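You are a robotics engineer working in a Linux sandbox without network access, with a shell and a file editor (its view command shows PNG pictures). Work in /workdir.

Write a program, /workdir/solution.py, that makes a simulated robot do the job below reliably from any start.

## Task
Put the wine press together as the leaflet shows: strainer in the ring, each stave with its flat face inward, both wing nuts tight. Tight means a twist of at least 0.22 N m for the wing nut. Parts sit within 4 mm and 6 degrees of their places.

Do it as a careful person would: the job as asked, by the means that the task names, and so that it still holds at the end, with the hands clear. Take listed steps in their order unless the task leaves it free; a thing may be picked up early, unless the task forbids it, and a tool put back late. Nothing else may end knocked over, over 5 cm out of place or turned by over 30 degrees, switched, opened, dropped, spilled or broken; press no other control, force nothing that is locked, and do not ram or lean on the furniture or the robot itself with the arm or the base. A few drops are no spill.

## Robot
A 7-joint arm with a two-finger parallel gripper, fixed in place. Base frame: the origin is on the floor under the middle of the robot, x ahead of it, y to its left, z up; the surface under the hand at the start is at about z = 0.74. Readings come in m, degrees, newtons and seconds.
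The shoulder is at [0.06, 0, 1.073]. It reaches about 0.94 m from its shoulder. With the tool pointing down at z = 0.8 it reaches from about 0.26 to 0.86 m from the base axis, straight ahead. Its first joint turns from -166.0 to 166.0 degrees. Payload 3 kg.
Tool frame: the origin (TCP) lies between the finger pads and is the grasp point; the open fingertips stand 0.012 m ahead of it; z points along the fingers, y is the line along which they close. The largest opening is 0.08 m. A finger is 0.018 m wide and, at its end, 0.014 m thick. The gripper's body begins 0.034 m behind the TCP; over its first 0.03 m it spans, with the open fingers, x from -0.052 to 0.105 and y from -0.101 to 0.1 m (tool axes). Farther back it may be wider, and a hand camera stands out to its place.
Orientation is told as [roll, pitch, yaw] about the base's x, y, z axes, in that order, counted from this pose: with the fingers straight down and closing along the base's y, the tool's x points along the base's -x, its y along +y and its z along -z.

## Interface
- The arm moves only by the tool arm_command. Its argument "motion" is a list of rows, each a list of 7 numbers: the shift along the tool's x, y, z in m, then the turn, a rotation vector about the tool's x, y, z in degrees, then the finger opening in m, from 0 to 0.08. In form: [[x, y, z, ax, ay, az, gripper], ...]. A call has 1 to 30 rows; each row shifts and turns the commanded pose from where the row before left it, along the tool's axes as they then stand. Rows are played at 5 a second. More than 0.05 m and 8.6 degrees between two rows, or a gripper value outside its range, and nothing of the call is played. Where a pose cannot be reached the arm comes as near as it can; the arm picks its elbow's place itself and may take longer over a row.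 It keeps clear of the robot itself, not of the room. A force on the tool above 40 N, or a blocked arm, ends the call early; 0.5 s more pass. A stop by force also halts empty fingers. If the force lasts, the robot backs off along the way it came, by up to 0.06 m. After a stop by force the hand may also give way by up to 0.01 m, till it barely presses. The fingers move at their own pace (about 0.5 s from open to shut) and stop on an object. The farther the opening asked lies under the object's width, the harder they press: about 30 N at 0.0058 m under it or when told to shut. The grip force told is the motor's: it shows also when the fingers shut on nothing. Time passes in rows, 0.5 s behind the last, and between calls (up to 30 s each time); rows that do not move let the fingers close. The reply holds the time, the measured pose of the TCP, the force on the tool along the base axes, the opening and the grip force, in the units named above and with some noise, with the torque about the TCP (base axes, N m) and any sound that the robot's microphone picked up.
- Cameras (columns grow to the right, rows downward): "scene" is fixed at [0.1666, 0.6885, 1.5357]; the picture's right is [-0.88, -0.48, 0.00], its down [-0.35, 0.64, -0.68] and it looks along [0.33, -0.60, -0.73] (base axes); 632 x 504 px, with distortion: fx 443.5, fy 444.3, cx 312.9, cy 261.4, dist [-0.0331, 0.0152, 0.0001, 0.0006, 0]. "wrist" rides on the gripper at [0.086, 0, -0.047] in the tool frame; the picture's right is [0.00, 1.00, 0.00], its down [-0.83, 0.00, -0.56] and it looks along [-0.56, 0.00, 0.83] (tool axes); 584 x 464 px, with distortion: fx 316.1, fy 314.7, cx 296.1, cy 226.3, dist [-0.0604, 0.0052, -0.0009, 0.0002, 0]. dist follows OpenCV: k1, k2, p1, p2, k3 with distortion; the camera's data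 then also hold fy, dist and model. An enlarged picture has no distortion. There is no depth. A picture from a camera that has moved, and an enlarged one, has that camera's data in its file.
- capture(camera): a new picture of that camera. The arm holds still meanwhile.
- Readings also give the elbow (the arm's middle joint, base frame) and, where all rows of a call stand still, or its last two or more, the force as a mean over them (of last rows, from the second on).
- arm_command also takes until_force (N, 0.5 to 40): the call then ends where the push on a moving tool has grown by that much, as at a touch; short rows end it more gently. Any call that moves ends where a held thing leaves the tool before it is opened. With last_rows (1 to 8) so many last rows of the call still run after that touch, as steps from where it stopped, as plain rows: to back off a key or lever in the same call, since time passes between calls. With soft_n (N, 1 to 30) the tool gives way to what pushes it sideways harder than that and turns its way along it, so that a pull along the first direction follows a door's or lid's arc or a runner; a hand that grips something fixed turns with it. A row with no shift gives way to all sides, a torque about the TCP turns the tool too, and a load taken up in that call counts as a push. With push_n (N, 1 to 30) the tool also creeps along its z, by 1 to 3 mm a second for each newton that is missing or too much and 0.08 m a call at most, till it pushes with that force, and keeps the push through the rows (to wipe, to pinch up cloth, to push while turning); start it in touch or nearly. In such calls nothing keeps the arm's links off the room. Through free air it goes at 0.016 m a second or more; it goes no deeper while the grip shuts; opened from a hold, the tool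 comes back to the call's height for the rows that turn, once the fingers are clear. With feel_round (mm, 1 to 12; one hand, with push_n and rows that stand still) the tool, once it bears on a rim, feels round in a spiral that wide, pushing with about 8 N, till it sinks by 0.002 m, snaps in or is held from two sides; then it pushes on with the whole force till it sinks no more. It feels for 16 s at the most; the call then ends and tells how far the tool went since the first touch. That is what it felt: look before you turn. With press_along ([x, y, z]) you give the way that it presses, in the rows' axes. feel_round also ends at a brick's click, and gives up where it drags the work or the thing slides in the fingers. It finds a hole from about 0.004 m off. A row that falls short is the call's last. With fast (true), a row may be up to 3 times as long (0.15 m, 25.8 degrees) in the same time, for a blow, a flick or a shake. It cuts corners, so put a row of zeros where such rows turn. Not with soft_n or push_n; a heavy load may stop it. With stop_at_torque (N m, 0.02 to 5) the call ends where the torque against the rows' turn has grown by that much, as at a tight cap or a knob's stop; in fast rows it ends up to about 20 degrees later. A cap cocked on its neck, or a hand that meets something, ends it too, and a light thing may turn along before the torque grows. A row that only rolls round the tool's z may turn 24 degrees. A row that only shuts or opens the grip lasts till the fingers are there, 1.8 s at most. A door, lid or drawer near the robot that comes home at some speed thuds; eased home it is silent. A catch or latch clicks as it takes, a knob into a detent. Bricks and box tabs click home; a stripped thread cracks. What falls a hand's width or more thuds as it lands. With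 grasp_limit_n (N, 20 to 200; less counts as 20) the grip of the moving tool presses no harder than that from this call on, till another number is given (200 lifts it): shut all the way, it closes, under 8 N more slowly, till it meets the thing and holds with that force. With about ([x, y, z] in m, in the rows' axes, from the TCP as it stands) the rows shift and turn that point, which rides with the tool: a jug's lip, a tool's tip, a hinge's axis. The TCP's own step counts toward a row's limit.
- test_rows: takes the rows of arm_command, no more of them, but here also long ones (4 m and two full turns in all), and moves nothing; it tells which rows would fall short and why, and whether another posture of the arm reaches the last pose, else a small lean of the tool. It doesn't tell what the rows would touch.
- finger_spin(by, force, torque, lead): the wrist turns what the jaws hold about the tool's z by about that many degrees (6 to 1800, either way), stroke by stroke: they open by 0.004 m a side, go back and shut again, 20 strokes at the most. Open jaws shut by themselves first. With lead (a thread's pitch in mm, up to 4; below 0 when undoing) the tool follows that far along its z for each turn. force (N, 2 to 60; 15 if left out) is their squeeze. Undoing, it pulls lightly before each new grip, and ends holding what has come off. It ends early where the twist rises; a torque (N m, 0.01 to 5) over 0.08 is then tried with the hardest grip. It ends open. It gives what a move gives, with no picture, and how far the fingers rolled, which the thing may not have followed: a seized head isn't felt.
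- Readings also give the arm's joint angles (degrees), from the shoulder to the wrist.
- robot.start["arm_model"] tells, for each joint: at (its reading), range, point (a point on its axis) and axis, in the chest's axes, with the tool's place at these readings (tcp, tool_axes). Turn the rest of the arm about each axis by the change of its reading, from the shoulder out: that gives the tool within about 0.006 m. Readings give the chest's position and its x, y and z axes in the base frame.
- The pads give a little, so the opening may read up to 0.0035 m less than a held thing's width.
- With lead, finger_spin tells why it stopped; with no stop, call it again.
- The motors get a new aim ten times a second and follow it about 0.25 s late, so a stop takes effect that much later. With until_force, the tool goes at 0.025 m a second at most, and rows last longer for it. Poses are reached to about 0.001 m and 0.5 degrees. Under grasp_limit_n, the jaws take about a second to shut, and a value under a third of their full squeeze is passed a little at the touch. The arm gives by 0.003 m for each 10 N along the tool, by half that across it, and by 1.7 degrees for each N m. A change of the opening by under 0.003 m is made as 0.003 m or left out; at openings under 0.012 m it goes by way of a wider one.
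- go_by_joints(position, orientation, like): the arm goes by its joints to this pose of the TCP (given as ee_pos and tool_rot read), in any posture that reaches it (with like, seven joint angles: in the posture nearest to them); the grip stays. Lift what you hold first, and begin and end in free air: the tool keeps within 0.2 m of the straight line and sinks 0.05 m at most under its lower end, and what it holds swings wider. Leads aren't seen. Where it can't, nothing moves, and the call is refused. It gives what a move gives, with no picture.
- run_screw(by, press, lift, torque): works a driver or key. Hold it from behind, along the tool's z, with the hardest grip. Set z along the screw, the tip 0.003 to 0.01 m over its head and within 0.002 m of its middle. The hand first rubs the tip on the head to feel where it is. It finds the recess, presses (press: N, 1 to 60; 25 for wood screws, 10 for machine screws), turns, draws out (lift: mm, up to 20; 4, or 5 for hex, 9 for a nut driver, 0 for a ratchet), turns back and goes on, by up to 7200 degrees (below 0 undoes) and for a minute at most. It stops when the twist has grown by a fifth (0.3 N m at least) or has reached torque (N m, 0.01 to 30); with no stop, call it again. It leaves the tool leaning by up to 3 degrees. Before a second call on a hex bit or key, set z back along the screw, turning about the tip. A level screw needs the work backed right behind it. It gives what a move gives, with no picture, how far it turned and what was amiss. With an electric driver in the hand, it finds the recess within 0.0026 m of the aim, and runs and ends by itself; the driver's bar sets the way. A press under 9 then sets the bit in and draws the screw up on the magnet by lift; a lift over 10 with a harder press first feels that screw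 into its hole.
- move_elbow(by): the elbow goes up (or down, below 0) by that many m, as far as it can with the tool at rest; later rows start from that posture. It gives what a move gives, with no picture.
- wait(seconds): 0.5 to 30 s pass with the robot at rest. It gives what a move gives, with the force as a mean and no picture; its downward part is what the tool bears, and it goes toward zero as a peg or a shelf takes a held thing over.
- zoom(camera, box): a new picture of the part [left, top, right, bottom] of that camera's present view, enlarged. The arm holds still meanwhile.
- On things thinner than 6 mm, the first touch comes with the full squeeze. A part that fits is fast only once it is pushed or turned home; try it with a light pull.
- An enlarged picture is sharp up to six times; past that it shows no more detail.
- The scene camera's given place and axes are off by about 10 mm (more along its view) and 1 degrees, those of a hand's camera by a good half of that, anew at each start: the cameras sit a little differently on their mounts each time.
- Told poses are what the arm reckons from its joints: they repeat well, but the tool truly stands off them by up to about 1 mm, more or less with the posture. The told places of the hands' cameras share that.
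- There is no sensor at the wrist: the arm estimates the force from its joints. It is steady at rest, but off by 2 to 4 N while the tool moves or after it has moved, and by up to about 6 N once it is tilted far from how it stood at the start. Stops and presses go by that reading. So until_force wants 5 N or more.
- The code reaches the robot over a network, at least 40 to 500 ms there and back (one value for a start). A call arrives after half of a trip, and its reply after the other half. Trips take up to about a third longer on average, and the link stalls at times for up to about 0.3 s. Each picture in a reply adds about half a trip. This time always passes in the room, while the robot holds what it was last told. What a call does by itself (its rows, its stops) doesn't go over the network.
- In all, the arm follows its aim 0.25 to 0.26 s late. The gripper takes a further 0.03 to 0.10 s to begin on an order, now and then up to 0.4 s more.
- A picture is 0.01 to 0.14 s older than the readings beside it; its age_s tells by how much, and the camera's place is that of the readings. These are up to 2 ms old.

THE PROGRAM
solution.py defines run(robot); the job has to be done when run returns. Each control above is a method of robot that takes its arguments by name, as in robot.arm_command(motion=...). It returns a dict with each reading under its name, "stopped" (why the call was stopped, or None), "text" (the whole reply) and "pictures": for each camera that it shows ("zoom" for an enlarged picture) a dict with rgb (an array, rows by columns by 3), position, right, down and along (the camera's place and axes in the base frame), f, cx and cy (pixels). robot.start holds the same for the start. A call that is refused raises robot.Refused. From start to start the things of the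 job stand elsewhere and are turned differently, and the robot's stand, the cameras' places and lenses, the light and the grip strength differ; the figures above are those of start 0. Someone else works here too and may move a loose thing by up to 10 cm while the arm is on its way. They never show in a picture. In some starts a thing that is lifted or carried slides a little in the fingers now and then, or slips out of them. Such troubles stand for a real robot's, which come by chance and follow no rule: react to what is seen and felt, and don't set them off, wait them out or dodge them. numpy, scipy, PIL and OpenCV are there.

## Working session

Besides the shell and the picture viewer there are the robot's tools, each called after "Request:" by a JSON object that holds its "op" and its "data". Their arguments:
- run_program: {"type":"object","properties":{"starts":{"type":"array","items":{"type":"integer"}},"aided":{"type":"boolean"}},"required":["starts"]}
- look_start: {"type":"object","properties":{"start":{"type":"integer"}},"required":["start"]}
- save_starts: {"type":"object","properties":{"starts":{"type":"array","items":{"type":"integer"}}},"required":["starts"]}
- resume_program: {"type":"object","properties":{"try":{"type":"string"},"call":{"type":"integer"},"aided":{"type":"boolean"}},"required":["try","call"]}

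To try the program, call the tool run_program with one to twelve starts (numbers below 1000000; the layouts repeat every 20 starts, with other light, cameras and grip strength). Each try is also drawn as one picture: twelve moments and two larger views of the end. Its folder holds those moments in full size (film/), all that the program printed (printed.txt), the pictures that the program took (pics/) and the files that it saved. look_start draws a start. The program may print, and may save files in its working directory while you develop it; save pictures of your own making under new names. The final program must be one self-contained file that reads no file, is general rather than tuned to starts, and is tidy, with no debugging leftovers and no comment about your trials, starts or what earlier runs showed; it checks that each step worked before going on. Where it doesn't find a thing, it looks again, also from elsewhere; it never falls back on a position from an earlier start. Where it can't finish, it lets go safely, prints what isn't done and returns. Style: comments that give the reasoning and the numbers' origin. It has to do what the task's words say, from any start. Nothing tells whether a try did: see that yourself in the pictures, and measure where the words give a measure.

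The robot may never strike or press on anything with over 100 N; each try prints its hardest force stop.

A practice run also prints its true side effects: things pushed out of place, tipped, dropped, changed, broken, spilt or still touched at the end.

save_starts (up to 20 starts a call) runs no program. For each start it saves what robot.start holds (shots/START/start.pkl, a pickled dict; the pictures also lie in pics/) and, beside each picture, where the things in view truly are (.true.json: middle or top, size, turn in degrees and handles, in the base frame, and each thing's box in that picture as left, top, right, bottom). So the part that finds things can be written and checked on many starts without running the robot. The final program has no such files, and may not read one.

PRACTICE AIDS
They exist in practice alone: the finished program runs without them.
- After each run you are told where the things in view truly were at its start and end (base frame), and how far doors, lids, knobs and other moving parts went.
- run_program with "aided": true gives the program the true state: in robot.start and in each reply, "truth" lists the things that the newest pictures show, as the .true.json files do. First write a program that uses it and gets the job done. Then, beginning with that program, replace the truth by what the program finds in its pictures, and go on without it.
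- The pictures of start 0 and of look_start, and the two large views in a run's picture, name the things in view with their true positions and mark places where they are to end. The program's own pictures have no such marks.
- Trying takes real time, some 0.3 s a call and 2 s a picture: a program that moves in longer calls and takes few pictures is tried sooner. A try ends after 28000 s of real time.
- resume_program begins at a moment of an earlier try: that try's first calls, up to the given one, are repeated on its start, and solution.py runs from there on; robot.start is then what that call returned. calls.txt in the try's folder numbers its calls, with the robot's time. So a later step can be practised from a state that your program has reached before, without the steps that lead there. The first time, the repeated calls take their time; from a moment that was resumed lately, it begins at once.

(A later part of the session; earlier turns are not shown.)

```bash
cd /workdir; ls; ls src dev runs; cat mk.sh; wc -l src/*; cat src/a_geometry.py
```

```text
__pycache__
dev
mk.sh
mont.py
pics
runs
shots
solution.py
src
start0
v
dev:
base0.py
c1.py
c2.py
dbg.py
e1.py
e2.py
e2a.py
e3.py
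e4.py
e5.py
e6.py
e7.py
ed.py
exp.py
h1.py
layouts.py
lib.py
m1.py
m2.py
m3.py
m4.py
meas.py
t1.py

runs:
002_start11
003_start11
004_start11
005_start11
006_start11
007_start11
008_start11
009_start11
010_start11
010_start15
011_start11
012_start11
013_start11
014_start11
015_start11
016_start11
016_start15
016_start19
017_start0
018_start0
018_start11
018_start2
019_start11
019_start2
020_start11
020_start16
021_start11
022_start12
022_start4

src:
a_geometry.py
b_vision.py
c_arm.py
d_bench.py
e_handler.py
f_nuts.py
g_job.py
#!/bin/sh
cd /workdir; cat src/[a-y]_*.py "$@" > solution.py; python3 -m py_compile solution.py
  332 src/a_geometry.py
  255 src/b_vision.py
  208 src/c_arm.py
  385 src/d_bench.py
  244 src/e_handler.py
  175 src/f_nuts.py
   87 src/g_job.py
 1686 total
"""Assemble the wine press as its leaflet shows.

Order of the leaflet: ring into the pan, strainer into the ring, twice six staves,
hoop, crossbar, two wing nuts.

Every part is found by its colour and outline in a picture laid flat on the table, and
then measured by fitting a model of its edges to an enlarged wrist picture.  The same
fit tells how a part hangs in the fingers and whether it sits in its place afterwards.

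Lengths are in metres and angles in degrees.  Poses are 4 x 4 matrices.  The sizes of the
parts were measured in enlarged pictures, those of the hand come from the robot's data.
"""
import copy
import functools
import heapq
import itertools

import cv2
import numpy as np
from scipy.optimize import least_squares
from scipy.spatial.transform import Rotation

# ---------------------------------------------------------------------------- poses

UP = np.array([0.0, 0.0, 1.0])


def shift(x=0.0, y=0.0, z=0.0):
    T = np.eye(4)
    T[:3, 3] = x, y, z
    return T


def turn(x=0.0, y=0.0, z=0.0):
    """Rotation by a rotation vector."""
    T = np.eye(4)
    T[:3, :3] = cv2.Rodrigues(np.radians([x, y, z]))[0]
    return T


def step(d):
    """Six numbers, a shift and a rotation vector, as a pose."""
    return shift(*d[:3]) @ turn(*d[3:6])


def as_step(T):
    return np.r_[T[:3, 3], Rotation.from_matrix(T[:3, :3]).as_rotvec(degrees=True)]


def inv(T):
    return np.linalg.inv(T)


def apply(T, points):
    return np.asarray(points) @ T[:3, :3].T + T[:3, 3]


def at(T):
    return T[:3, 3].copy()


def norm(v):
    return np.linalg.norm(v, axis=-1)


def bearing(v):
    return np.degrees(np.arctan2(v[1], v[0]))


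def heading(angle):
    """The level unit vector of a bearing."""
    a = np.radians(angle)
    return np.array([np.cos(a), np.sin(a), 0 * a]).T


def yaw_of(T):
    return bearing(T[:3, 0])


def lean_of(T):
    return np.degrees(np.arccos(np.clip(T[2, 2], -1, 1)))


def wrap(angle, period=360.0):
    return (angle + period / 2) % period - period / 2


def level(position, yaw=0.0):
    return shift(*position) @ turn(z=yaw)


def swung(T, point, angle):
    """A pose turned about the vertical through a point."""
    return level(point, angle) @ shift(*-point) @ T


def hand_down(position, yaw, pitch=0.0):
    """Tool pose with the fingers down.  The camera is on the side opposite to yaw; a
    positive pitch lifts it, and at 34 degrees it looks straight down."""
    return level(position, yaw) @ turn(y=pitch) @ turn(y=180)


# --------------------------------------------------------------------------- shapes

SKIN = 0.0002   # solids shrink by this in sight tests, so that they do not hide their own edges


def steps(a, b, spacing):
    return np.linspace(a, b, 2 + int(np.max(np.abs(b - a)) / spacing))


def line_points(a, b, spacing):
    n = max(2, int(norm(b - a) / spacing))
    share = (np.arange(n) + 1) / (n + 1)
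    return np.c_[a + np.outer(share, b - a), np.tile((b - a) / norm(b - a), (n, 1))]


class Shape:
    """A profile drawn out along z.  edges says which of its edges show in pictures
    ("all", "top" or None); a shape that is not solid hides nothing."""

    def __init__(self, z0, z1, pose, edges, solid):
        self.z0, self.z1, self.edges, self.solid = z0, z1, edges, solid
        self.pose = np.eye(4) if pose is None else pose

    def heights(self):
        return {"all": (self.z0, self.z1), "top": (self.z1,)}[self.edges]

    def between_ends(self, P, D):
        """The stretch of each ray P + t D, 0 < t < 1, between the shape's two ends."""
        ends = (np.array([[self.z0 + SKIN], [self.z1 - SKIN]]) - P[:, 2]) / (D[:, 2] + 1e-12)
        return np.maximum(ends.min(0), 0), np.minimum(ends.max(0), 1)

    def distance(self, P):
        """Signed distance of points; beside corners it errs on the small side."""
        side = self.profile_distance(P[..., :2])
        end = np.maximum(self.z0 - P[..., 2], P[..., 2] - self.z1)
        return np.hypot(np.maximum(side, 0), np.maximum(end, 0)) + np.minimum(np.maximum(side, end), 0)

    def surface(self, spacing):
        """Points all over the surface, in the axes of the part that the shape belongs to."""
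        rim = self.rim(spacing)
        spans = [steps(lo, hi, spacing) for lo, hi in zip(rim.min(0), rim.max(0))]
        face = np.array(list(itertools.product(*spans)))
        face = face[self.profile_distance(face) < -0.001]
        layers = [(rim, z) for z in steps(self.z0, self.z1, spacing)] + [(face, self.z0), (face, self.z1)]
        return apply(self.pose, np.vstack([np.c_[xy, np.full(len(xy), z)] for xy, z in layers]))


class Prism(Shape):
    """Corners run anticlockwise; a solid prism has to be convex."""

    def __init__(self, corners, z0, z1, pose=None, edges="all", solid=True):
        super().__init__(z0, z1, pose, edges, solid)
        self.corners = np.array(corners, float)
        sides = np.roll(self.corners, -1, 0) - self.corners
        self.normals = sides[:, ::-1] * [1, -1] / norm(sides)[:, None]
        self.offsets = (self.normals * self.corners).sum(1)

    def profile_distance(self, xy):
        return (xy @ self.normals.T - self.offsets).max(-1)

    def rim(self, spacing):
        return np.vstack([steps(a, b, spacing)[1:] for a, b in zip(self.corners, np.roll(self.corners, -1, 0))])

    def blocks(self, P, D):
        first, last = self.between_ends(P, D)
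        rate = D[:, :2] @ self.normals.T + 1e-12
        cross = (self.offsets - SKIN - P[:, :2] @ self.normals.T) / rate
        return (np.maximum(first, np.where(rate < 0, cross, 0).max(1))
                < np.minimum(last, np.where(rate > 0, cross, 1).min(1)))

    def outline(self, eye, spacing):
        lines = []
        for a, b in zip(self.corners, np.roll(self.corners, -1, 0)):
            lines += [(np.r_[a, z], np.r_[b, z]) for z in self.heights()]
            if self.edges == "all":
                lines.append((np.r_[a, self.z0], np.r_[a, self.z1]))
        return np.vstack([line_points(a, b, spacing) for a, b in lines])


class Tube(Shape):
    def __init__(self, inner, outer, z0, z1, pose=None, edges="all", solid=True):
        super().__init__(z0, z1, pose, edges, solid)
        self.inner, self.outer = inner, outer

    def profile_distance(self, xy):
        r = norm(xy)
        return np.maximum(r - self.outer, self.inner - r) if self.inner else r - self.outer

    def rim(self, spacing):
        angles = np.linspace(0, 360, max(8, int(2 * np.pi * self.outer / spacing)), endpoint=False)
        return self.outer * heading(angles)[:, :2]

    def blocks(self, P, D):
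        first, last = self.between_ends(P, D)
        speed = (D[:, :2] ** 2).sum(1) + 1e-12
        nearest = np.clip(-(P[:, :2] * D[:, :2]).sum(1) / speed, first, last)
        r_first, r_near, r_last = (norm(P[:, :2] + t[:, None] * D[:, :2]) for t in (first, nearest, last))
        return (first < last) & (r_near < self.outer - SKIN) & (np.maximum(r_first, r_last) > self.inner + SKIN)

    def outline(self, eye, spacing):
        rows = []
        for r, z in itertools.product([r for r in (self.inner, self.outer) if r], self.heights()):
            a = np.linspace(0, 2 * np.pi, max(12, int(2 * np.pi * r / spacing)), endpoint=False)
            rows.append(np.c_[r * np.cos(a), r * np.sin(a), z + 0 * a, -np.sin(a), np.cos(a), 0 * a])
        if self.edges == "all" and norm(eye[:2]) > 1.5 * self.outer:
            for side in (-1, 1):   # the two lines where the sight grazes the mantle
                a = np.arctan2(eye[1], eye[0]) + side * np.arccos(self.outer / norm(eye[:2]))
                xy = self.outer * np.array([np.cos(a), np.sin(a)])
                rows.append(line_points(np.r_[xy, self.z0], np.r_[xy, self.z1], spacing))
        return np.vstack(rows)


def box(x0, x1, y0, y1, z0, z1, **options):
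    return Prism([(x0, y0), (x1, y0), (x1, y1), (x0, y1)], z0, z1, **options)


def place(shapes, pose):
    """A body: a list of (shape, the shape's pose)."""
    return [(shape, pose @ shape.pose) for shape in shapes]


def moved(body, T):
    return [(shape, T @ pose) for shape, pose in body]


def surface(shapes, spacing=0.007):
    """The spacing is under the width of the thinnest things that stand about: studs and handle."""
    return np.vstack([shape.surface(spacing) for shape in shapes if shape.solid])


def hidden(points, eye, body):
    out = np.zeros(len(points), bool)
    for shape, pose in body:
        if shape.solid:
            back = inv(pose)
            P = apply(back, points)
            out |= shape.blocks(P, apply(back, eye) - P)
    return out


def distance(points, body):
    return np.min([shape.distance(apply(inv(pose), points)) for shape, pose in body if shape.solid], axis=0)


# ---------------------------------------------------------------------------- parts
# A part's origin is the middle of its underside, with z up as it sits in the press.

SIDEWAYS = turn(x=90)   # for profiles drawn in x and z

# Pan: x runs through the posts, and the spout is at -y.
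PAN_FLOOR, PAN_RIM, POST_X, POST_SHOULDER, STUD_TOP = 0.045, 0.0577, 0.104, 0.172, 0.196
SPOUT = (0.0, -0.095, 0.042)
PAN = [Tube(0.0818, 0.0871, 0.036, PAN_RIM, edges="top"), Tube(0, 0.085, 0.0, PAN_FLOOR, edges=None),
       box(-0.006, 0.006, -0.11, -0.085, 0.025, 0.05, edges=None)]
for half in (turn(), turn(z=180)):
    PAN += [box(0.085, 0.117, -0.0125, 0.0125, 0.036, 0.0485, pose=half, edges="top"),
            Tube(0, 0.007, 0.047, POST_SHOULDER, pose=half @ shift(POST_X)),
            Tube(0, 0.004, POST_SHOULDER - 0.001, STUD_TOP - 0.001, pose=half @ shift(POST_X), edges=None),
            Tube(0, 0.003, POST_SHOULDER, STUD_TOP, pose=half @ shift(POST_X), edges="top")]
    for corner in (half @ turn(z=45), half @ turn(z=135)):   # a foot, and a lug that centres the ring
        PAN += [box(0.06, 0.1, -0.008, 0.008, 0, 0.036, pose=corner, edges=None),
                box(0.0695, 0.076, -0.005, 0.005, 0.04, PAN_RIM, pose=corner, edges=None)]
STUD = [Tube(0, 0.004, -0.009, -0.001), Tube(0, 0.003, -0.002, 0, edges="top")]   # from its tip down

# Ring: twelve slots, the first on x.  Of bright metal only the top face shows, since the
# sides mirror the table.
RING_IN, RING_OUT, RING_HEIGHT, SLOT_RADIUS, SLOT_FLOOR = 0.0473, 0.068, 0.02, 0.057, 0.004
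SLOTS = [turn(z=30 * k) @ shift(SLOT_RADIUS, 0, SLOT_FLOOR) for k in range(12)]
RING = [Tube(RING_IN, RING_OUT, 0, RING_HEIGHT, edges="top")]
RING += [box(-0.00516, 0.00516, -0.01216, 0.01216, 0, RING_HEIGHT - SLOT_FLOOR, pose=slot, edges="top", solid=False)
         for slot in SLOTS]

KNOB_TOP = 0.032
STRAINER = [Tube(0, 0.0463, 0, 0.004, edges="top"), Tube(0, 0.0045, 0.003, 0.019, edges=None),
            Tube(0, 0.009, 0.018, KNOB_TOP, edges="top")]

# Stave: the flat face is at -x; the other face is stepped back at both ends.
STAVE_LENGTH, TENON, HOOP_STEP = 0.105, 0.016, 0.0904
STAVE = [box(-0.005, 0.005, -0.0119, 0.0119, 0, STAVE_LENGTH, edges=None),
         box(0, 0.008, -0.0119, 0.0119, TENON, HOOP_STEP, edges=None),
         Prism([(-0.005, 0), (0.005, 0), (0.005, TENON), (0.008, TENON), (0.008, HOOP_STEP), (0.005, HOOP_STEP),
                (0.005, STAVE_LENGTH), (-0.005, STAVE_LENGTH)], -0.0119, 0.0119, pose=SIDEWAYS, solid=False)]

RACK_TOP = 0.0217
RACK_HOLES = [shift(0.052 * (i - 1), 0.056 * (j - 1.5), 0.006) for i in range(3) for j in range(4)]
RACK = [box(-0.072, 0.072, -0.1092, 0.1092, 0, RACK_TOP)]
RACK += [box(-0.0055, 0.0055, -0.0125, 0.0125, 0, RACK_TOP - 0.006, pose=hole, edges="top", solid=False)
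         for hole in RACK_HOLES]

# Hoop: its inner edges are chamfered.
HOOP_IN, HOOP_OUT, HOOP_HEIGHT = 0.0635, 0.0684, 0.018
HOOP = [Tube(0.0647, HOOP_OUT, 0, HOOP_HEIGHT), Tube(HOOP_IN, 0.066, 0.002, HOOP_HEIGHT - 0.002, edges=None)]

# Crossbar with its pressing plate, spindle and handle; the bar and the handle run along x.
BAR_BOTTOM, BAR_TOP, HANDLE_HEIGHT = 0.032, 0.046, 0.118
ALONG_HANDLE = shift(z=HANDLE_HEIGHT) @ turn(y=90)
CROSSBAR = [box(-0.118, 0.118, -0.015, 0.015, BAR_BOTTOM, BAR_TOP), Tube(0, 0.049, 0, 0.011, edges="top"),
            Tube(0, 0.012, 0.01, 0.058, edges=None), Tube(0, 0.006, 0.05, 0.11, edges=None),
            Tube(0, 0.01, 0.106, 0.126, edges="top"), Tube(0, 0.004, -0.05, 0.05, pose=ALONG_HANDLE, edges=None),
            Tube(0, 0.007, 0.047, 0.065, pose=ALONG_HANDLE), Tube(0, 0.007, -0.065, -0.047, pose=ALONG_HANDLE)]
CROSSBAR += [Tube(0, 0.0048, 0, BAR_TOP, pose=shift(x), edges="top", solid=False) for x in (-POST_X, POST_X)]

# Wing nut: the wings lie in x and z.  Their outer edges are parallel, which makes a grip.
HUB_RADIUS, HUB_HEIGHT, WING_REACH, WING_MIDDLE, WING_HALF = 0.0096, 0.012, 0.0228, 0.018, 0.0022
WING = [(0.008, 0.002), (0.0139, 0.004), (0.0229, 0.0142), (0.0227, 0.0216), (0.019, 0.0249), (0.012, 0.0219),
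        (0.008, 0.012)]
NUT = [Tube(0.004, HUB_RADIUS, 0, HUB_HEIGHT)]
NUT += [Prism(WING, -WING_HALF, WING_HALF, pose=half @ SIDEWAYS) for half in (turn(), turn(z=180))]


FINGERTIP = 0.012   # ahead of the TCP


def hand_shapes(opening):
    """The hand in tool axes: fingers, body, the housing at -x, the camera, the wrist."""
    shapes = []
    for half in (turn(), turn(z=180)):
        shapes += [box(-0.009, 0.009, opening / 2, opening / 2 + 0.014, -0.008, FINGERTIP, pose=half),
                   box(-0.011, 0.011, opening / 2 + 0.006, opening / 2 + 0.028, -0.036, -0.007, pose=half)]
    return shapes + [box(-0.0175, 0.0175, -0.101, 0.101, -0.055, -0.034),
                     box(-0.028, 0.028, -0.101, 0.101, -0.105, -0.055),
                     box(-0.052, -0.02, -0.025, 0.025, -0.1, -0.045),
                     box(0.07, 0.105, -0.02, 0.02, -0.07, -0.034), box(0.02, 0.08, -0.008, 0.008, -0.09, -0.055),
                     Tube(0, 0.05, -0.26, -0.1)]


@functools.cache
def hand_points(opening):
    shapes = hand_shapes(opening)
    return np.vstack([surface(shapes[:-1]), surface(shapes[-1:], 0.015)])
```

```bash
cd /workdir; cat src/b_vision.py src/c_arm.py
```

```text
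# --------------------------------------------------------------------------- vision

class Picture:
    """A picture with its camera's pose.  correction is what the calibration found wrong
    with the told pose, as a step in the camera's own axes."""

    def __init__(self, data, correction=(0,) * 6):
        u, _, v = np.linalg.svd(np.column_stack([data["right"], data["down"], data["along"]]))
        self.told = shift(*data["position"])
        self.told[:3, :3] = u @ v
        self.focal = np.array([data["f"], data.get("fy", data["f"])])
        self.centre = np.array([data["cx"], data["cy"]])
        self.dist = data.get("dist")
        self.size = np.array(data["rgb"].shape[1::-1])
        # Logarithms make steps of colour independent of the exposure; 16 keeps the grain
        # of dark places down.
        self.log = np.log(cv2.GaussianBlur(data["rgb"].astype(np.float32), (0, 0), 0.7) + 16)
        self.screen = []   # the hand, where it stands before the lens
        self.correct(correction)

    def correct(self, correction):
        self.pose = self.told @ step(correction)
        self.eye = at(self.pose)

    def project(self, points):
        X = (np.asarray(points) - self.eye) @ self.pose[:3, :3]
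        x = X[..., :2] / np.maximum(X[..., 2:], 1e-3)
        if self.dist is not None:
            k1, k2, p1, p2, _ = self.dist
            u, v = x[..., :1], x[..., 1:]
            r = np.minimum(u * u + v * v, 2.0)   # the polynomial is void outside the picture
            x = x * (1 + k1 * r + k2 * r * r) + np.concatenate(
                [2 * p1 * u * v + p2 * (r + 2 * u * u), p1 * (r + 2 * v * v) + 2 * p2 * u * v], -1).clip(-0.01, 0.01)
        return x * self.focal + self.centre

    def inside(self, pixels, margin=2):
        return np.all((pixels > margin) & (pixels < self.size - 1 - margin), axis=-1)

    def sample(self, pixels):
        grid = np.clip(pixels, -10, 5000).astype(np.float32)
        return cv2.remap(self.log, grid[..., 0], grid[..., 1], cv2.INTER_LINEAR, borderMode=cv2.BORDER_REPLICATE)

    def pixel_size(self, point):
        return norm(point - self.eye) / self.focal[0]


def chroma(log):
    """Red over green and green over blue."""
    return np.stack([log[..., 0] - log[..., 1], log[..., 1] - log[..., 2]], -1)


def material(name, tint):
    """How much a chroma, counted from the table's, is that of a material (0 to 1).  The red
    paint lies near (0.7, -0.1), oak and the rack near (0.1, 0.35), steel near (-0.17, -0.05)."""
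    red, yellow = tint[..., 0], tint[..., 1]
    if name == "red":
        return np.clip((red - yellow - 0.15) / 0.2, 0, 1)
    if name == "wood":
        return np.clip((yellow - 0.1) / 0.12, 0, 1) * np.clip((0.5 - red) / 0.15, 0, 1)
    return np.clip((-red - 0.04) / 0.07, 0, 1) * np.clip((0.16 - yellow) / 0.08, 0, 1)


def flat_view(picture, centre, reach, cell):
    """The chroma on a level square round centre, where it is seen, and the cells' places."""
    span = np.arange(-int(reach / cell), int(reach / cell) + 1) * cell
    points = np.stack([*np.meshgrid(span, span), np.zeros((len(span),) * 2)], -1) + centre
    pixels = picture.project(points)
    seen = picture.inside(pixels)
    if picture.screen:
        seen[seen] = ~hidden(points[seen], picture.eye, picture.screen)
    return chroma(picture.sample(pixels)), seen, points


class Stencil:
    """What a thing looks like from above: its material inside its section at some height, and
    none in a band round that.  period is the turn after which the section repeats, and within
    the radius blind it may look like anything."""

    def __init__(self, body, height, colour, period, blind=0.0):
        self.height, self.colour = height, colour
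        size = max(norm(apply(pose @ inv(shape.pose), shape.surface(0.01))[:, :2]).max() for shape, pose in body)
        self.cell = min(0.003, size / 16)
        self.reach = size + 5 * self.cell
        self.yaws = np.arange(0, period, np.degrees(2.5 * self.cell / size)) if period else [0.0]
        span = np.arange(-int(self.reach / self.cell), int(self.reach / self.cell) + 1) * self.cell
        grid = np.stack([*np.meshgrid(span, span), np.full((len(span),) * 2, height)], -1)
        self.kernels = []
        for yaw in self.yaws:
            d = np.where(norm(grid[..., :2]) < blind, np.inf, distance(grid, moved(body, turn(z=yaw)))) / self.cell
            inner, band = d < 0, (d > 2) & (d < 5)
            self.kernels.append((inner / inner.sum() - band / band.sum()).astype(np.float32))

    def matches(self, picture, table_chroma, centre, radius, count=3):
        """The best (score, pose) within radius of a point of the table; 1 is a perfect score."""
        colours, seen, points = flat_view(picture, centre + UP * self.height, radius + self.reach, self.cell)
        # What is out of sight speaks neither for nor against a match.
        found = np.where(seen, material(self.colour, colours - table_chroma), 0.3).astype(np.float32)
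        scores = np.array([cv2.filter2D(found, -1, kernel) for kernel in self.kernels])
        best, which = scores.max(0), scores.argmax(0)
        best[norm(points[..., :2] - centre[:2]) > radius] = -1
        out = []
        for _ in range(count):
            index = np.unravel_index(best.argmax(), best.shape)
            out.append((float(best[index]), level([*points[index][:2], centre[2]], self.yaws[which[index]])))
            best[norm(points - points[index]) < 0.7 * self.reach] = -1
        return out


class Edges:
    """The edges of a body that a picture should show: points, and their normals in the picture."""

    def __init__(self, picture, body, others=()):
        self.picture = picture
        spacing = 7 * picture.pixel_size(at(body[0][1]))
        rows = []
        for shape, pose in body:
            if shape.edges:
                local = shape.outline(apply(inv(pose), picture.eye), spacing)
                rows.append(np.c_[apply(pose, local[:, :3]), local[:, 3:] @ pose[:3, :3].T])
        points, tangents = np.hsplit(np.vstack(rows), 2)
        pixels = picture.project(points)
        along = picture.project(points + 1e-4 * tangents) - pixels
        # An edge that points at the camera shows too little of itself.
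        keep = picture.inside(pixels, 4) & (norm(along) > 0.25e-4 / picture.pixel_size(points))
        keep[keep] = ~hidden(points[keep], picture.eye, [*body, *others, *picture.screen])
        self.points, self.pixels = points[keep], pixels[keep]
        self.along = along[keep] / norm(along[keep])[:, None]
        self.normals = self.along[:, ::-1] * [1, -1]

    def strengths(self, reach):
        """Offsets along the normals, in half pixels, and the step of colour at each."""
        offsets = np.arange(-2 * int(reach) - 3, 2 * int(reach) + 4) / 2
        across = self.pixels[:, None] + offsets[:, None] * self.normals[:, None]
        colours = sum(self.picture.sample(across + k * self.along[:, None]) for k in (-2, 0, 2)) / 3
        change = colours[:, 2:] - colours[:, :-2]
        # Shadows change all channels alike, so a change of chroma counts extra.
        return offsets[1:-1], np.hypot(norm(change), 2 * norm(chroma(change)))

    def nearest(self, reach):
        """The offset of the clearest step near each point, and whether there is one."""
        offsets, g = self.strengths(reach)
        peak = (g[:, 1:-1] >= g[:, :-2]) & (g[:, 1:-1] >= g[:, 2:])
        i = np.argmax(np.sqrt(g[:, 1:-1]) * peak * np.exp(-0.5 * (offsets[1:-1] / reach) ** 2), 1) + 1
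        k = np.arange(len(g))
        before, top, after = g[k, i - 1], g[k, i], g[k, i + 1]
        fine = np.clip((before - after) / (before - 2 * top + after - 1e-9), -1, 1) / 4
        return offsets[i] + fine, peak[k, i - 1] & (top > FAINTEST_EDGE)

    def slopes(self, frame, spread):
        """How far the points move along their normals for a hundredth of each spread, per spread."""
        columns = []
        for d in np.diag(spread)[spread > 0]:
            there = self.picture.project(apply(frame @ step(d / 100) @ inv(frame), self.points))
            columns.append(100 * ((there - self.pixels) * self.normals).sum(1))
        return np.column_stack(columns)


FAINTEST_EDGE = 0.04   # change of log colour per pixel; the grain of the wood stays under it


def agreement(picture, body, others=()):
    """The share of a body's visible edges that the picture shows within 0.35 mm or a pixel."""
    edges = Edges(picture, body, others)
    if len(edges.points) < 12:
        return 0.0
    limit = max(1.0, 0.00035 / picture.pixel_size(edges.points[0]))
    offsets, found = edges.nearest(2.5 * limit)
    return float(np.mean(found & (np.abs(offsets) < limit)))


def best_guess(edges, slopes, width):
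    """Try a cloud of motions, narrowed round the best again and again, and return the one that
    lays most points on steps of colour."""
    reach = min(60.0, 2 * width * np.percentile(norm(slopes), 90) + 3)
    offsets, g = edges.strengths(reach)
    g = (g / (g + 2 * FAINTEST_EDGE)).astype(np.float32)
    random = np.random.default_rng(0)
    dof, rows = slopes.shape[1], np.arange(len(g))
    parents = np.zeros((1, dof))
    while True:
        blur = 0.2 * width * np.median(norm(slopes))
        cloud = parents[random.integers(len(parents), size=1200)] + width * random.normal(size=(1200, dof))
        cloud = np.vstack([parents, cloud])
        wide = cv2.dilate(g, np.ones((1, 2 * int(blur) + 1)))
        wide = cv2.GaussianBlur(wide, (0, 1), max(blur, 0.5), sigmaY=0.01)
        index = np.clip(np.rint(2 * (cloud @ slopes.T - offsets[0])), 0, len(offsets) - 1).astype(int)
        score = wide[rows, index].mean(1) - 0.002 * (cloud ** 2).sum(1)
        parents = cloud[np.argsort(-score)[:20]]
        if blur < 0.4:
            return parents[0]
        width *= 0.4


def fit(pictures, body, frame, spread, others=()):
    """The motion that lays a body's edges on the pictures, and the agreement then.

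    spread says how far the body may be off: a shift and a turn in the axes of frame, with
    zeros for what is known."""
    spread = np.array(spread, float)
    total = np.zeros(np.count_nonzero(spread))

    def motion():
        d = np.zeros(6)
        d[spread > 0] = total * spread[spread > 0]
        return frame @ step(d) @ inv(frame)

    for width in (1.0, 0.3):
        edges = Edges(pictures[0], moved(body, motion()), others)
        if len(edges.points) < 12:
            return np.eye(4), 0.0
        total = total + best_guess(edges, edges.slopes(frame, spread), width)
    for reach in (3.0, 2.0, 1.5):
        slopes, offsets = [], []
        for picture in pictures:
            edges = Edges(picture, moved(body, motion()), others)
            if len(edges.points):
                offset, found = edges.nearest(reach)
                slopes.append(edges.slopes(frame, spread)[found])
                offsets.append(offset[found])
        if not slopes:
            return np.eye(4), 0.0
        slopes, offsets, change = np.vstack(slopes), np.concatenate(offsets), np.zeros(len(total))
        for _ in range(5):   # least squares that gives little weight to far points
            weighted = slopes.T / (1 + (3 * (offsets - slopes @ change) / reach) ** 2)
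            change = np.linalg.solve(weighted @ slopes + 2 * np.eye(len(total)), weighted @ offsets - 2 * total)
        total = total + change
    return motion(), float(np.mean([agreement(p, moved(body, motion()), others) for p in pictures]))


def solve_camera(pictures, shapes, poses, height):
    """The camera's correction and the pose of a level thing, from pictures of it in which it seemed
    to have the given poses.  height is what is told of the table."""
    marks = []
    for picture, pose in zip(pictures, poses):
        edges = Edges(picture, place(shapes, pose))
        offsets, found = edges.nearest(2)
        pixels = edges.pixels + offsets[:, None] * edges.normals
        marks.append((apply(inv(pose), edges.points[found]), pixels[found], edges.normals[found]))
    guess = level([*at(poses[0])[:2], height], yaw_of(poses[0]))
    # Likely sizes: the mount's error as the robot's data give it, the thing's pose, and what
    # the arm's own reckoning is off by in each view.
    scale = np.r_[[0.005] * 3, [0.7] * 3, 0.01, 0.01, 0.002, 0, 0, 5, [0.0004] * 3 * len(pictures)]

    def misses(x):
        values, out = x * scale, [x]
        for picture, (points, pixels, normals), wander in zip(pictures, marks, values[12:].reshape(-1, 3)):
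            picture.correct(values[:6])
            there = picture.project(apply(guess @ step(values[6:12]), points) + wander)
            out.append(np.arctan(((there - pixels) * normals).sum(1)))
        return np.concatenate(out)

    best = least_squares(misses, np.zeros(len(scale))).x * scale
    return best[:6], guess @ step(best[6:12]), np.abs(best[12:]).max()


# ------------------------------------------------------------------------------ arm

class Trouble(Exception):
    """A step did not work out."""


class Stuck(Trouble):
    """There is no way to do a step as things lie."""


ROW_SHIFT, ROW_TURN = 0.045, 8.0   # a little under what a row may do
SHOULDER = np.array([0.06, 0.0, 1.073])
WRIST, WRIST_OFFSET = 0.207, 0.088   # of the last joint: behind the TCP, and off the forearm's end
STRETCH = 0.215, 0.714   # from the shoulder to the forearm's end, with the elbow folded and straight
LANDING = 0.003   # the arm ignores the last millimetre of an aim, unless a longer row leads there


def between(A, B, share):
    T = A @ turn(*(share * as_step(inv(A) @ B)[3:]))
    T[:3, 3] = at(A) + share * (at(B) - at(A))
    return T


def line(A, B, pace=ROW_SHIFT):
    """Poses from A to B, one for each row."""
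    d = as_step(inv(A) @ B)
    n = int(np.ceil(max(norm(d[:3]) / pace, norm(d[3:]) / ROW_TURN, 1)))
    return [between(A, B, (i + 1) / n) for i in range(n)]


def polar(T):
    """Bearing, radius and height of a tool pose from the shoulder, then its yaw and its lean as
    counted from that bearing.  The last joint allows yaws from -119 to 209 degrees."""
    d, ahead, back = at(T) - SHOULDER, -T[:3, 0], -T[:3, 2]
    way = bearing(d)
    yaw = bearing(ahead - (back + UP) * ahead[2] / (1 + back[2]))   # with the lean taken out
    lean = np.degrees(np.arccos(min(back[2], 1))) * heading(bearing(back) + 90 - way)
    return np.array([way, np.hypot(d[0], d[1]), d[2], wrap(yaw - way - 45) + 45, lean[0], lean[1]])


def from_polar(p):
    return level(SHOULDER, p[0]) @ shift(p[1], 0, p[2]) @ turn(p[4], p[5]) @ turn(z=p[3]) @ turn(y=180)


def arc(A, B):
    """Poses from A to B round the robot's base, which is the way the joints like to go."""
    a, b = polar(A), polar(B)
    for n in itertools.count(1):
        poses = [from_polar(a + (b - a) * i / n) for i in range(n + 1)]
        if all(len(line(*pair)) == 1 for pair in zip(poses, poses[1:])):
            return poses[1:]


def stretch(tool):
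    x, y, z = (at(tool) - SHOULDER) @ tool[:3, :3]
    return np.hypot(np.hypot(x, y) - WRIST_OFFSET, z - WRIST)


def strain(tool):
    """A cost for leaning and for coming near the ends of the arm's range; beyond them it is infinite."""
    length, (*_, yaw, lean_x, lean_y) = stretch(tool), polar(tool)
    slack = min((length - STRETCH[0]) / 0.06, (STRETCH[1] - length) / 0.03, (165 - abs(yaw - 45)) / 25)
    return 10 * max(0, 1 - slack) ** 2 + 0.1 * np.hypot(lean_x, lean_y) if slack > 0 else np.inf


def turning(A, B):
    """About how many degrees the tool turns on the way from A to B."""
    return norm((polar(A) - polar(B))[3:])


def raised(tool, height):
    """The pose at another height, drawn toward the shoulder where the arm would not reach it."""
    tool = shift(z=height - tool[2, 3]) @ tool
    while stretch(tool) > STRETCH[1]:
        tool = shift(*-0.002 * heading(polar(tool)[0])) @ tool
    return tool


class Arm:
    """Moves the tool by poses of the base frame, and takes wrist pictures."""

    def __init__(self, robot):
        self.robot = robot
        self.bias = np.zeros(3)          # from the told tool to the frame of the wrist pictures
        self.correction = np.zeros(6)
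        self.opening = 0.08
        self.note(robot.start)
        self.aim = self.pose             # the commanded pose, which the rows count from
        self.mount = inv(self.pose) @ Picture(robot.start["pictures"]["wrist"]).told
        self.lens = Picture(robot.start["pictures"]["wrist"])

    def note(self, reply):
        self.reply = reply
        self.pose = shift(*(np.array(reply["ee_pos"]) + self.bias))
        self.pose[:3, :3] = Rotation.from_euler("xyz", reply["tool_rot"], degrees=True).as_matrix()
        self.pose = self.pose @ turn(y=180)
        self.width = reply["gripper_width"]
        self.force = np.array(reply["contact_force"])

    def rows(self, poses):
        return [[*map(float, as_step(inv(A) @ B)), float(self.opening)] for A, B in zip([self.aim, *poses], poses)]

    def play(self, poses, **options):
        """Go through the poses; False if the call was stopped on the way."""
        for first in range(0, len(poses), 30):
            part = poses[first:first + 30]
            self.note(self.robot.arm_command(motion=self.rows(part), **options))
            miss = as_step(inv(part[-1]) @ self.pose)
            if self.reply["stopped"] or norm(miss[:3]) > 0.008 or norm(miss[3:]) > 3:
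                self.aim = self.pose
                return False
            self.aim = part[-1]
        return True

    def reaches(self, poses):
        few = poses[::-1][::1 + len(poses) // 30][::-1]
        try:
            return "would fall short" not in self.robot.test_rows(motion=self.rows(few))
        except self.robot.Refused:
            return False

    def follow(self, poses, must=True):
        """Go through free air.  False if that is out of reach, unless it must not be."""
        poses = [self.aim, *poses]
        last = norm(at(poses[-1]) - at(poses[-2]))
        if last > 2 * LANDING:
            poses.insert(-1, between(poses[-2], poses[-1], 1 - LANDING / last))
        arrived = self.play(poses[1:])
        if not arrived and (must or self.reply["stopped"]):
            raise Trouble(f"the arm did not get to its aim ({self.reply['stopped'] or 'out of reach'})")
        # Rounding in the rows adds up, and a load makes the arm sag; half of what is seen
        # of both is taken into the aim, the other half being noise.
        self.aim = between(self.aim, self.pose, 0.5)
        return arrived

    def go(self, *poses, pace=ROW_SHIFT):
        self.follow([p for A, B in zip([self.aim, *poses], poses) for p in line(A, B, pace)])

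    def feel(self, pose, force=6.0):
        """Go slowly toward a pose; True if the tool met something on the way.  The force reading
        wanders by a few newtons, so a touch counts only if it comes again at once."""
        while True:
            start = at(self.aim)
            way = line(self.aim, pose, LANDING if norm(at(pose) - start) < 0.03 else 0.005)
            if self.play(way, until_force=force):
                return False
            if norm(at(pose) - start) - norm(at(pose) - at(self.pose)) < 0.0012:
                return True

    def grip(self, opening, limit=200):
        self.opening = opening
        self.play([self.aim], grasp_limit_n=limit)
        # A thing that shifts between the closing fingers ends the call early.
        any(self.play([self.aim, self.aim]) for _ in range(3))

    def rest(self):
        """Let the arm settle: a picture may be older than the readings by a seventh of a second."""
        self.play([self.aim, self.aim])

    def is_twisted(self):
        """The arm picks its elbow's place itself, and in time it wanders to the side, toward the
        things on the table and the ends of the joints."""
        joints, wrist = self.reply["joint angles"], apply(self.pose, [0, 0, -WRIST]) - SHOULDER
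        sideways = (np.array(self.reply["elbow"]) - SHOULDER) @ heading(bearing(wrist) + 90)
        return abs(sideways) > 0.1 or max(abs(joints[0] - bearing(wrist)), abs(joints[2])) > 45

    def untwist(self, goal):
        """Go to a pose by the joints, with the elbow up.  The tool may sink by 0.05 m on the way."""
        way, _, _, yaw, *_ = polar(goal)
        orientation = Rotation.from_matrix((goal @ turn(y=180))[:3, :3]).as_euler("xyz", degrees=True)
        self.note(self.robot.go_by_joints(position=(at(goal) - self.bias).tolist(), orientation=orientation.tolist(),
                                          like=[float(way), 0, 0, 110, 0, 70, float(-yaw)]))
        self.aim = self.pose

    def match_frames(self, pictures):
        """The told places of tool and camera differ by the mount, which turns with the tool, and
        by a millimetre or so that does not.  Pictures at several turns tell the two apart."""
        turns = np.vstack([np.c_[np.eye(3), picture.tool[:3, :3]] for picture in pictures])
        gaps = np.concatenate([at(picture.told) - at(picture.tool) for picture in pictures])
        bias, self.mount[:3, 3] = np.split(np.linalg.lstsq(turns, gaps)[0], 2)
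        self.bias = self.bias + bias
        self.pose, self.aim = shift(*bias) @ self.pose, shift(*bias) @ self.aim

    def view(self, target, yaw, pitch, height):
        """The tool pose at some height that has a point in the middle of the picture."""
        eye = hand_down([0, 0, height], yaw, pitch) @ self.mount
        seen = apply(eye, [0, 0, (target[2] - eye[2, 3]) / eye[2, 2]])
        return hand_down(target - seen + UP * height, yaw, pitch)

    def picture(self, points=None):
        """A wrist picture, enlarged so that it just shows the points."""
        if points is None:
            data = self.robot.capture(camera="wrist")["pictures"]["wrist"]
        else:
            self.lens.told = self.pose @ self.mount
            self.lens.correct(self.correction)
            pixels, size = self.lens.project(points).clip(0, self.lens.size), self.lens.size
            # Past six times an enlargement shows no more detail.
            half = size / 2 * np.clip((np.ptp(pixels, axis=0) / size).max(), 1 / 6, 0.98)
            middle = np.clip((pixels.min(0) + pixels.max(0)) / 2, half, size - half)
            data = self.robot.zoom(camera="wrist", box=[int(v) for v in (*(middle - half), *(middle + half))])
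            data = data["pictures"]["zoom"]
        picture = Picture(data, self.correction)
        picture.tool = self.pose
        picture.screen = place(hand_shapes(self.width)[:4], self.pose)
        return picture
```

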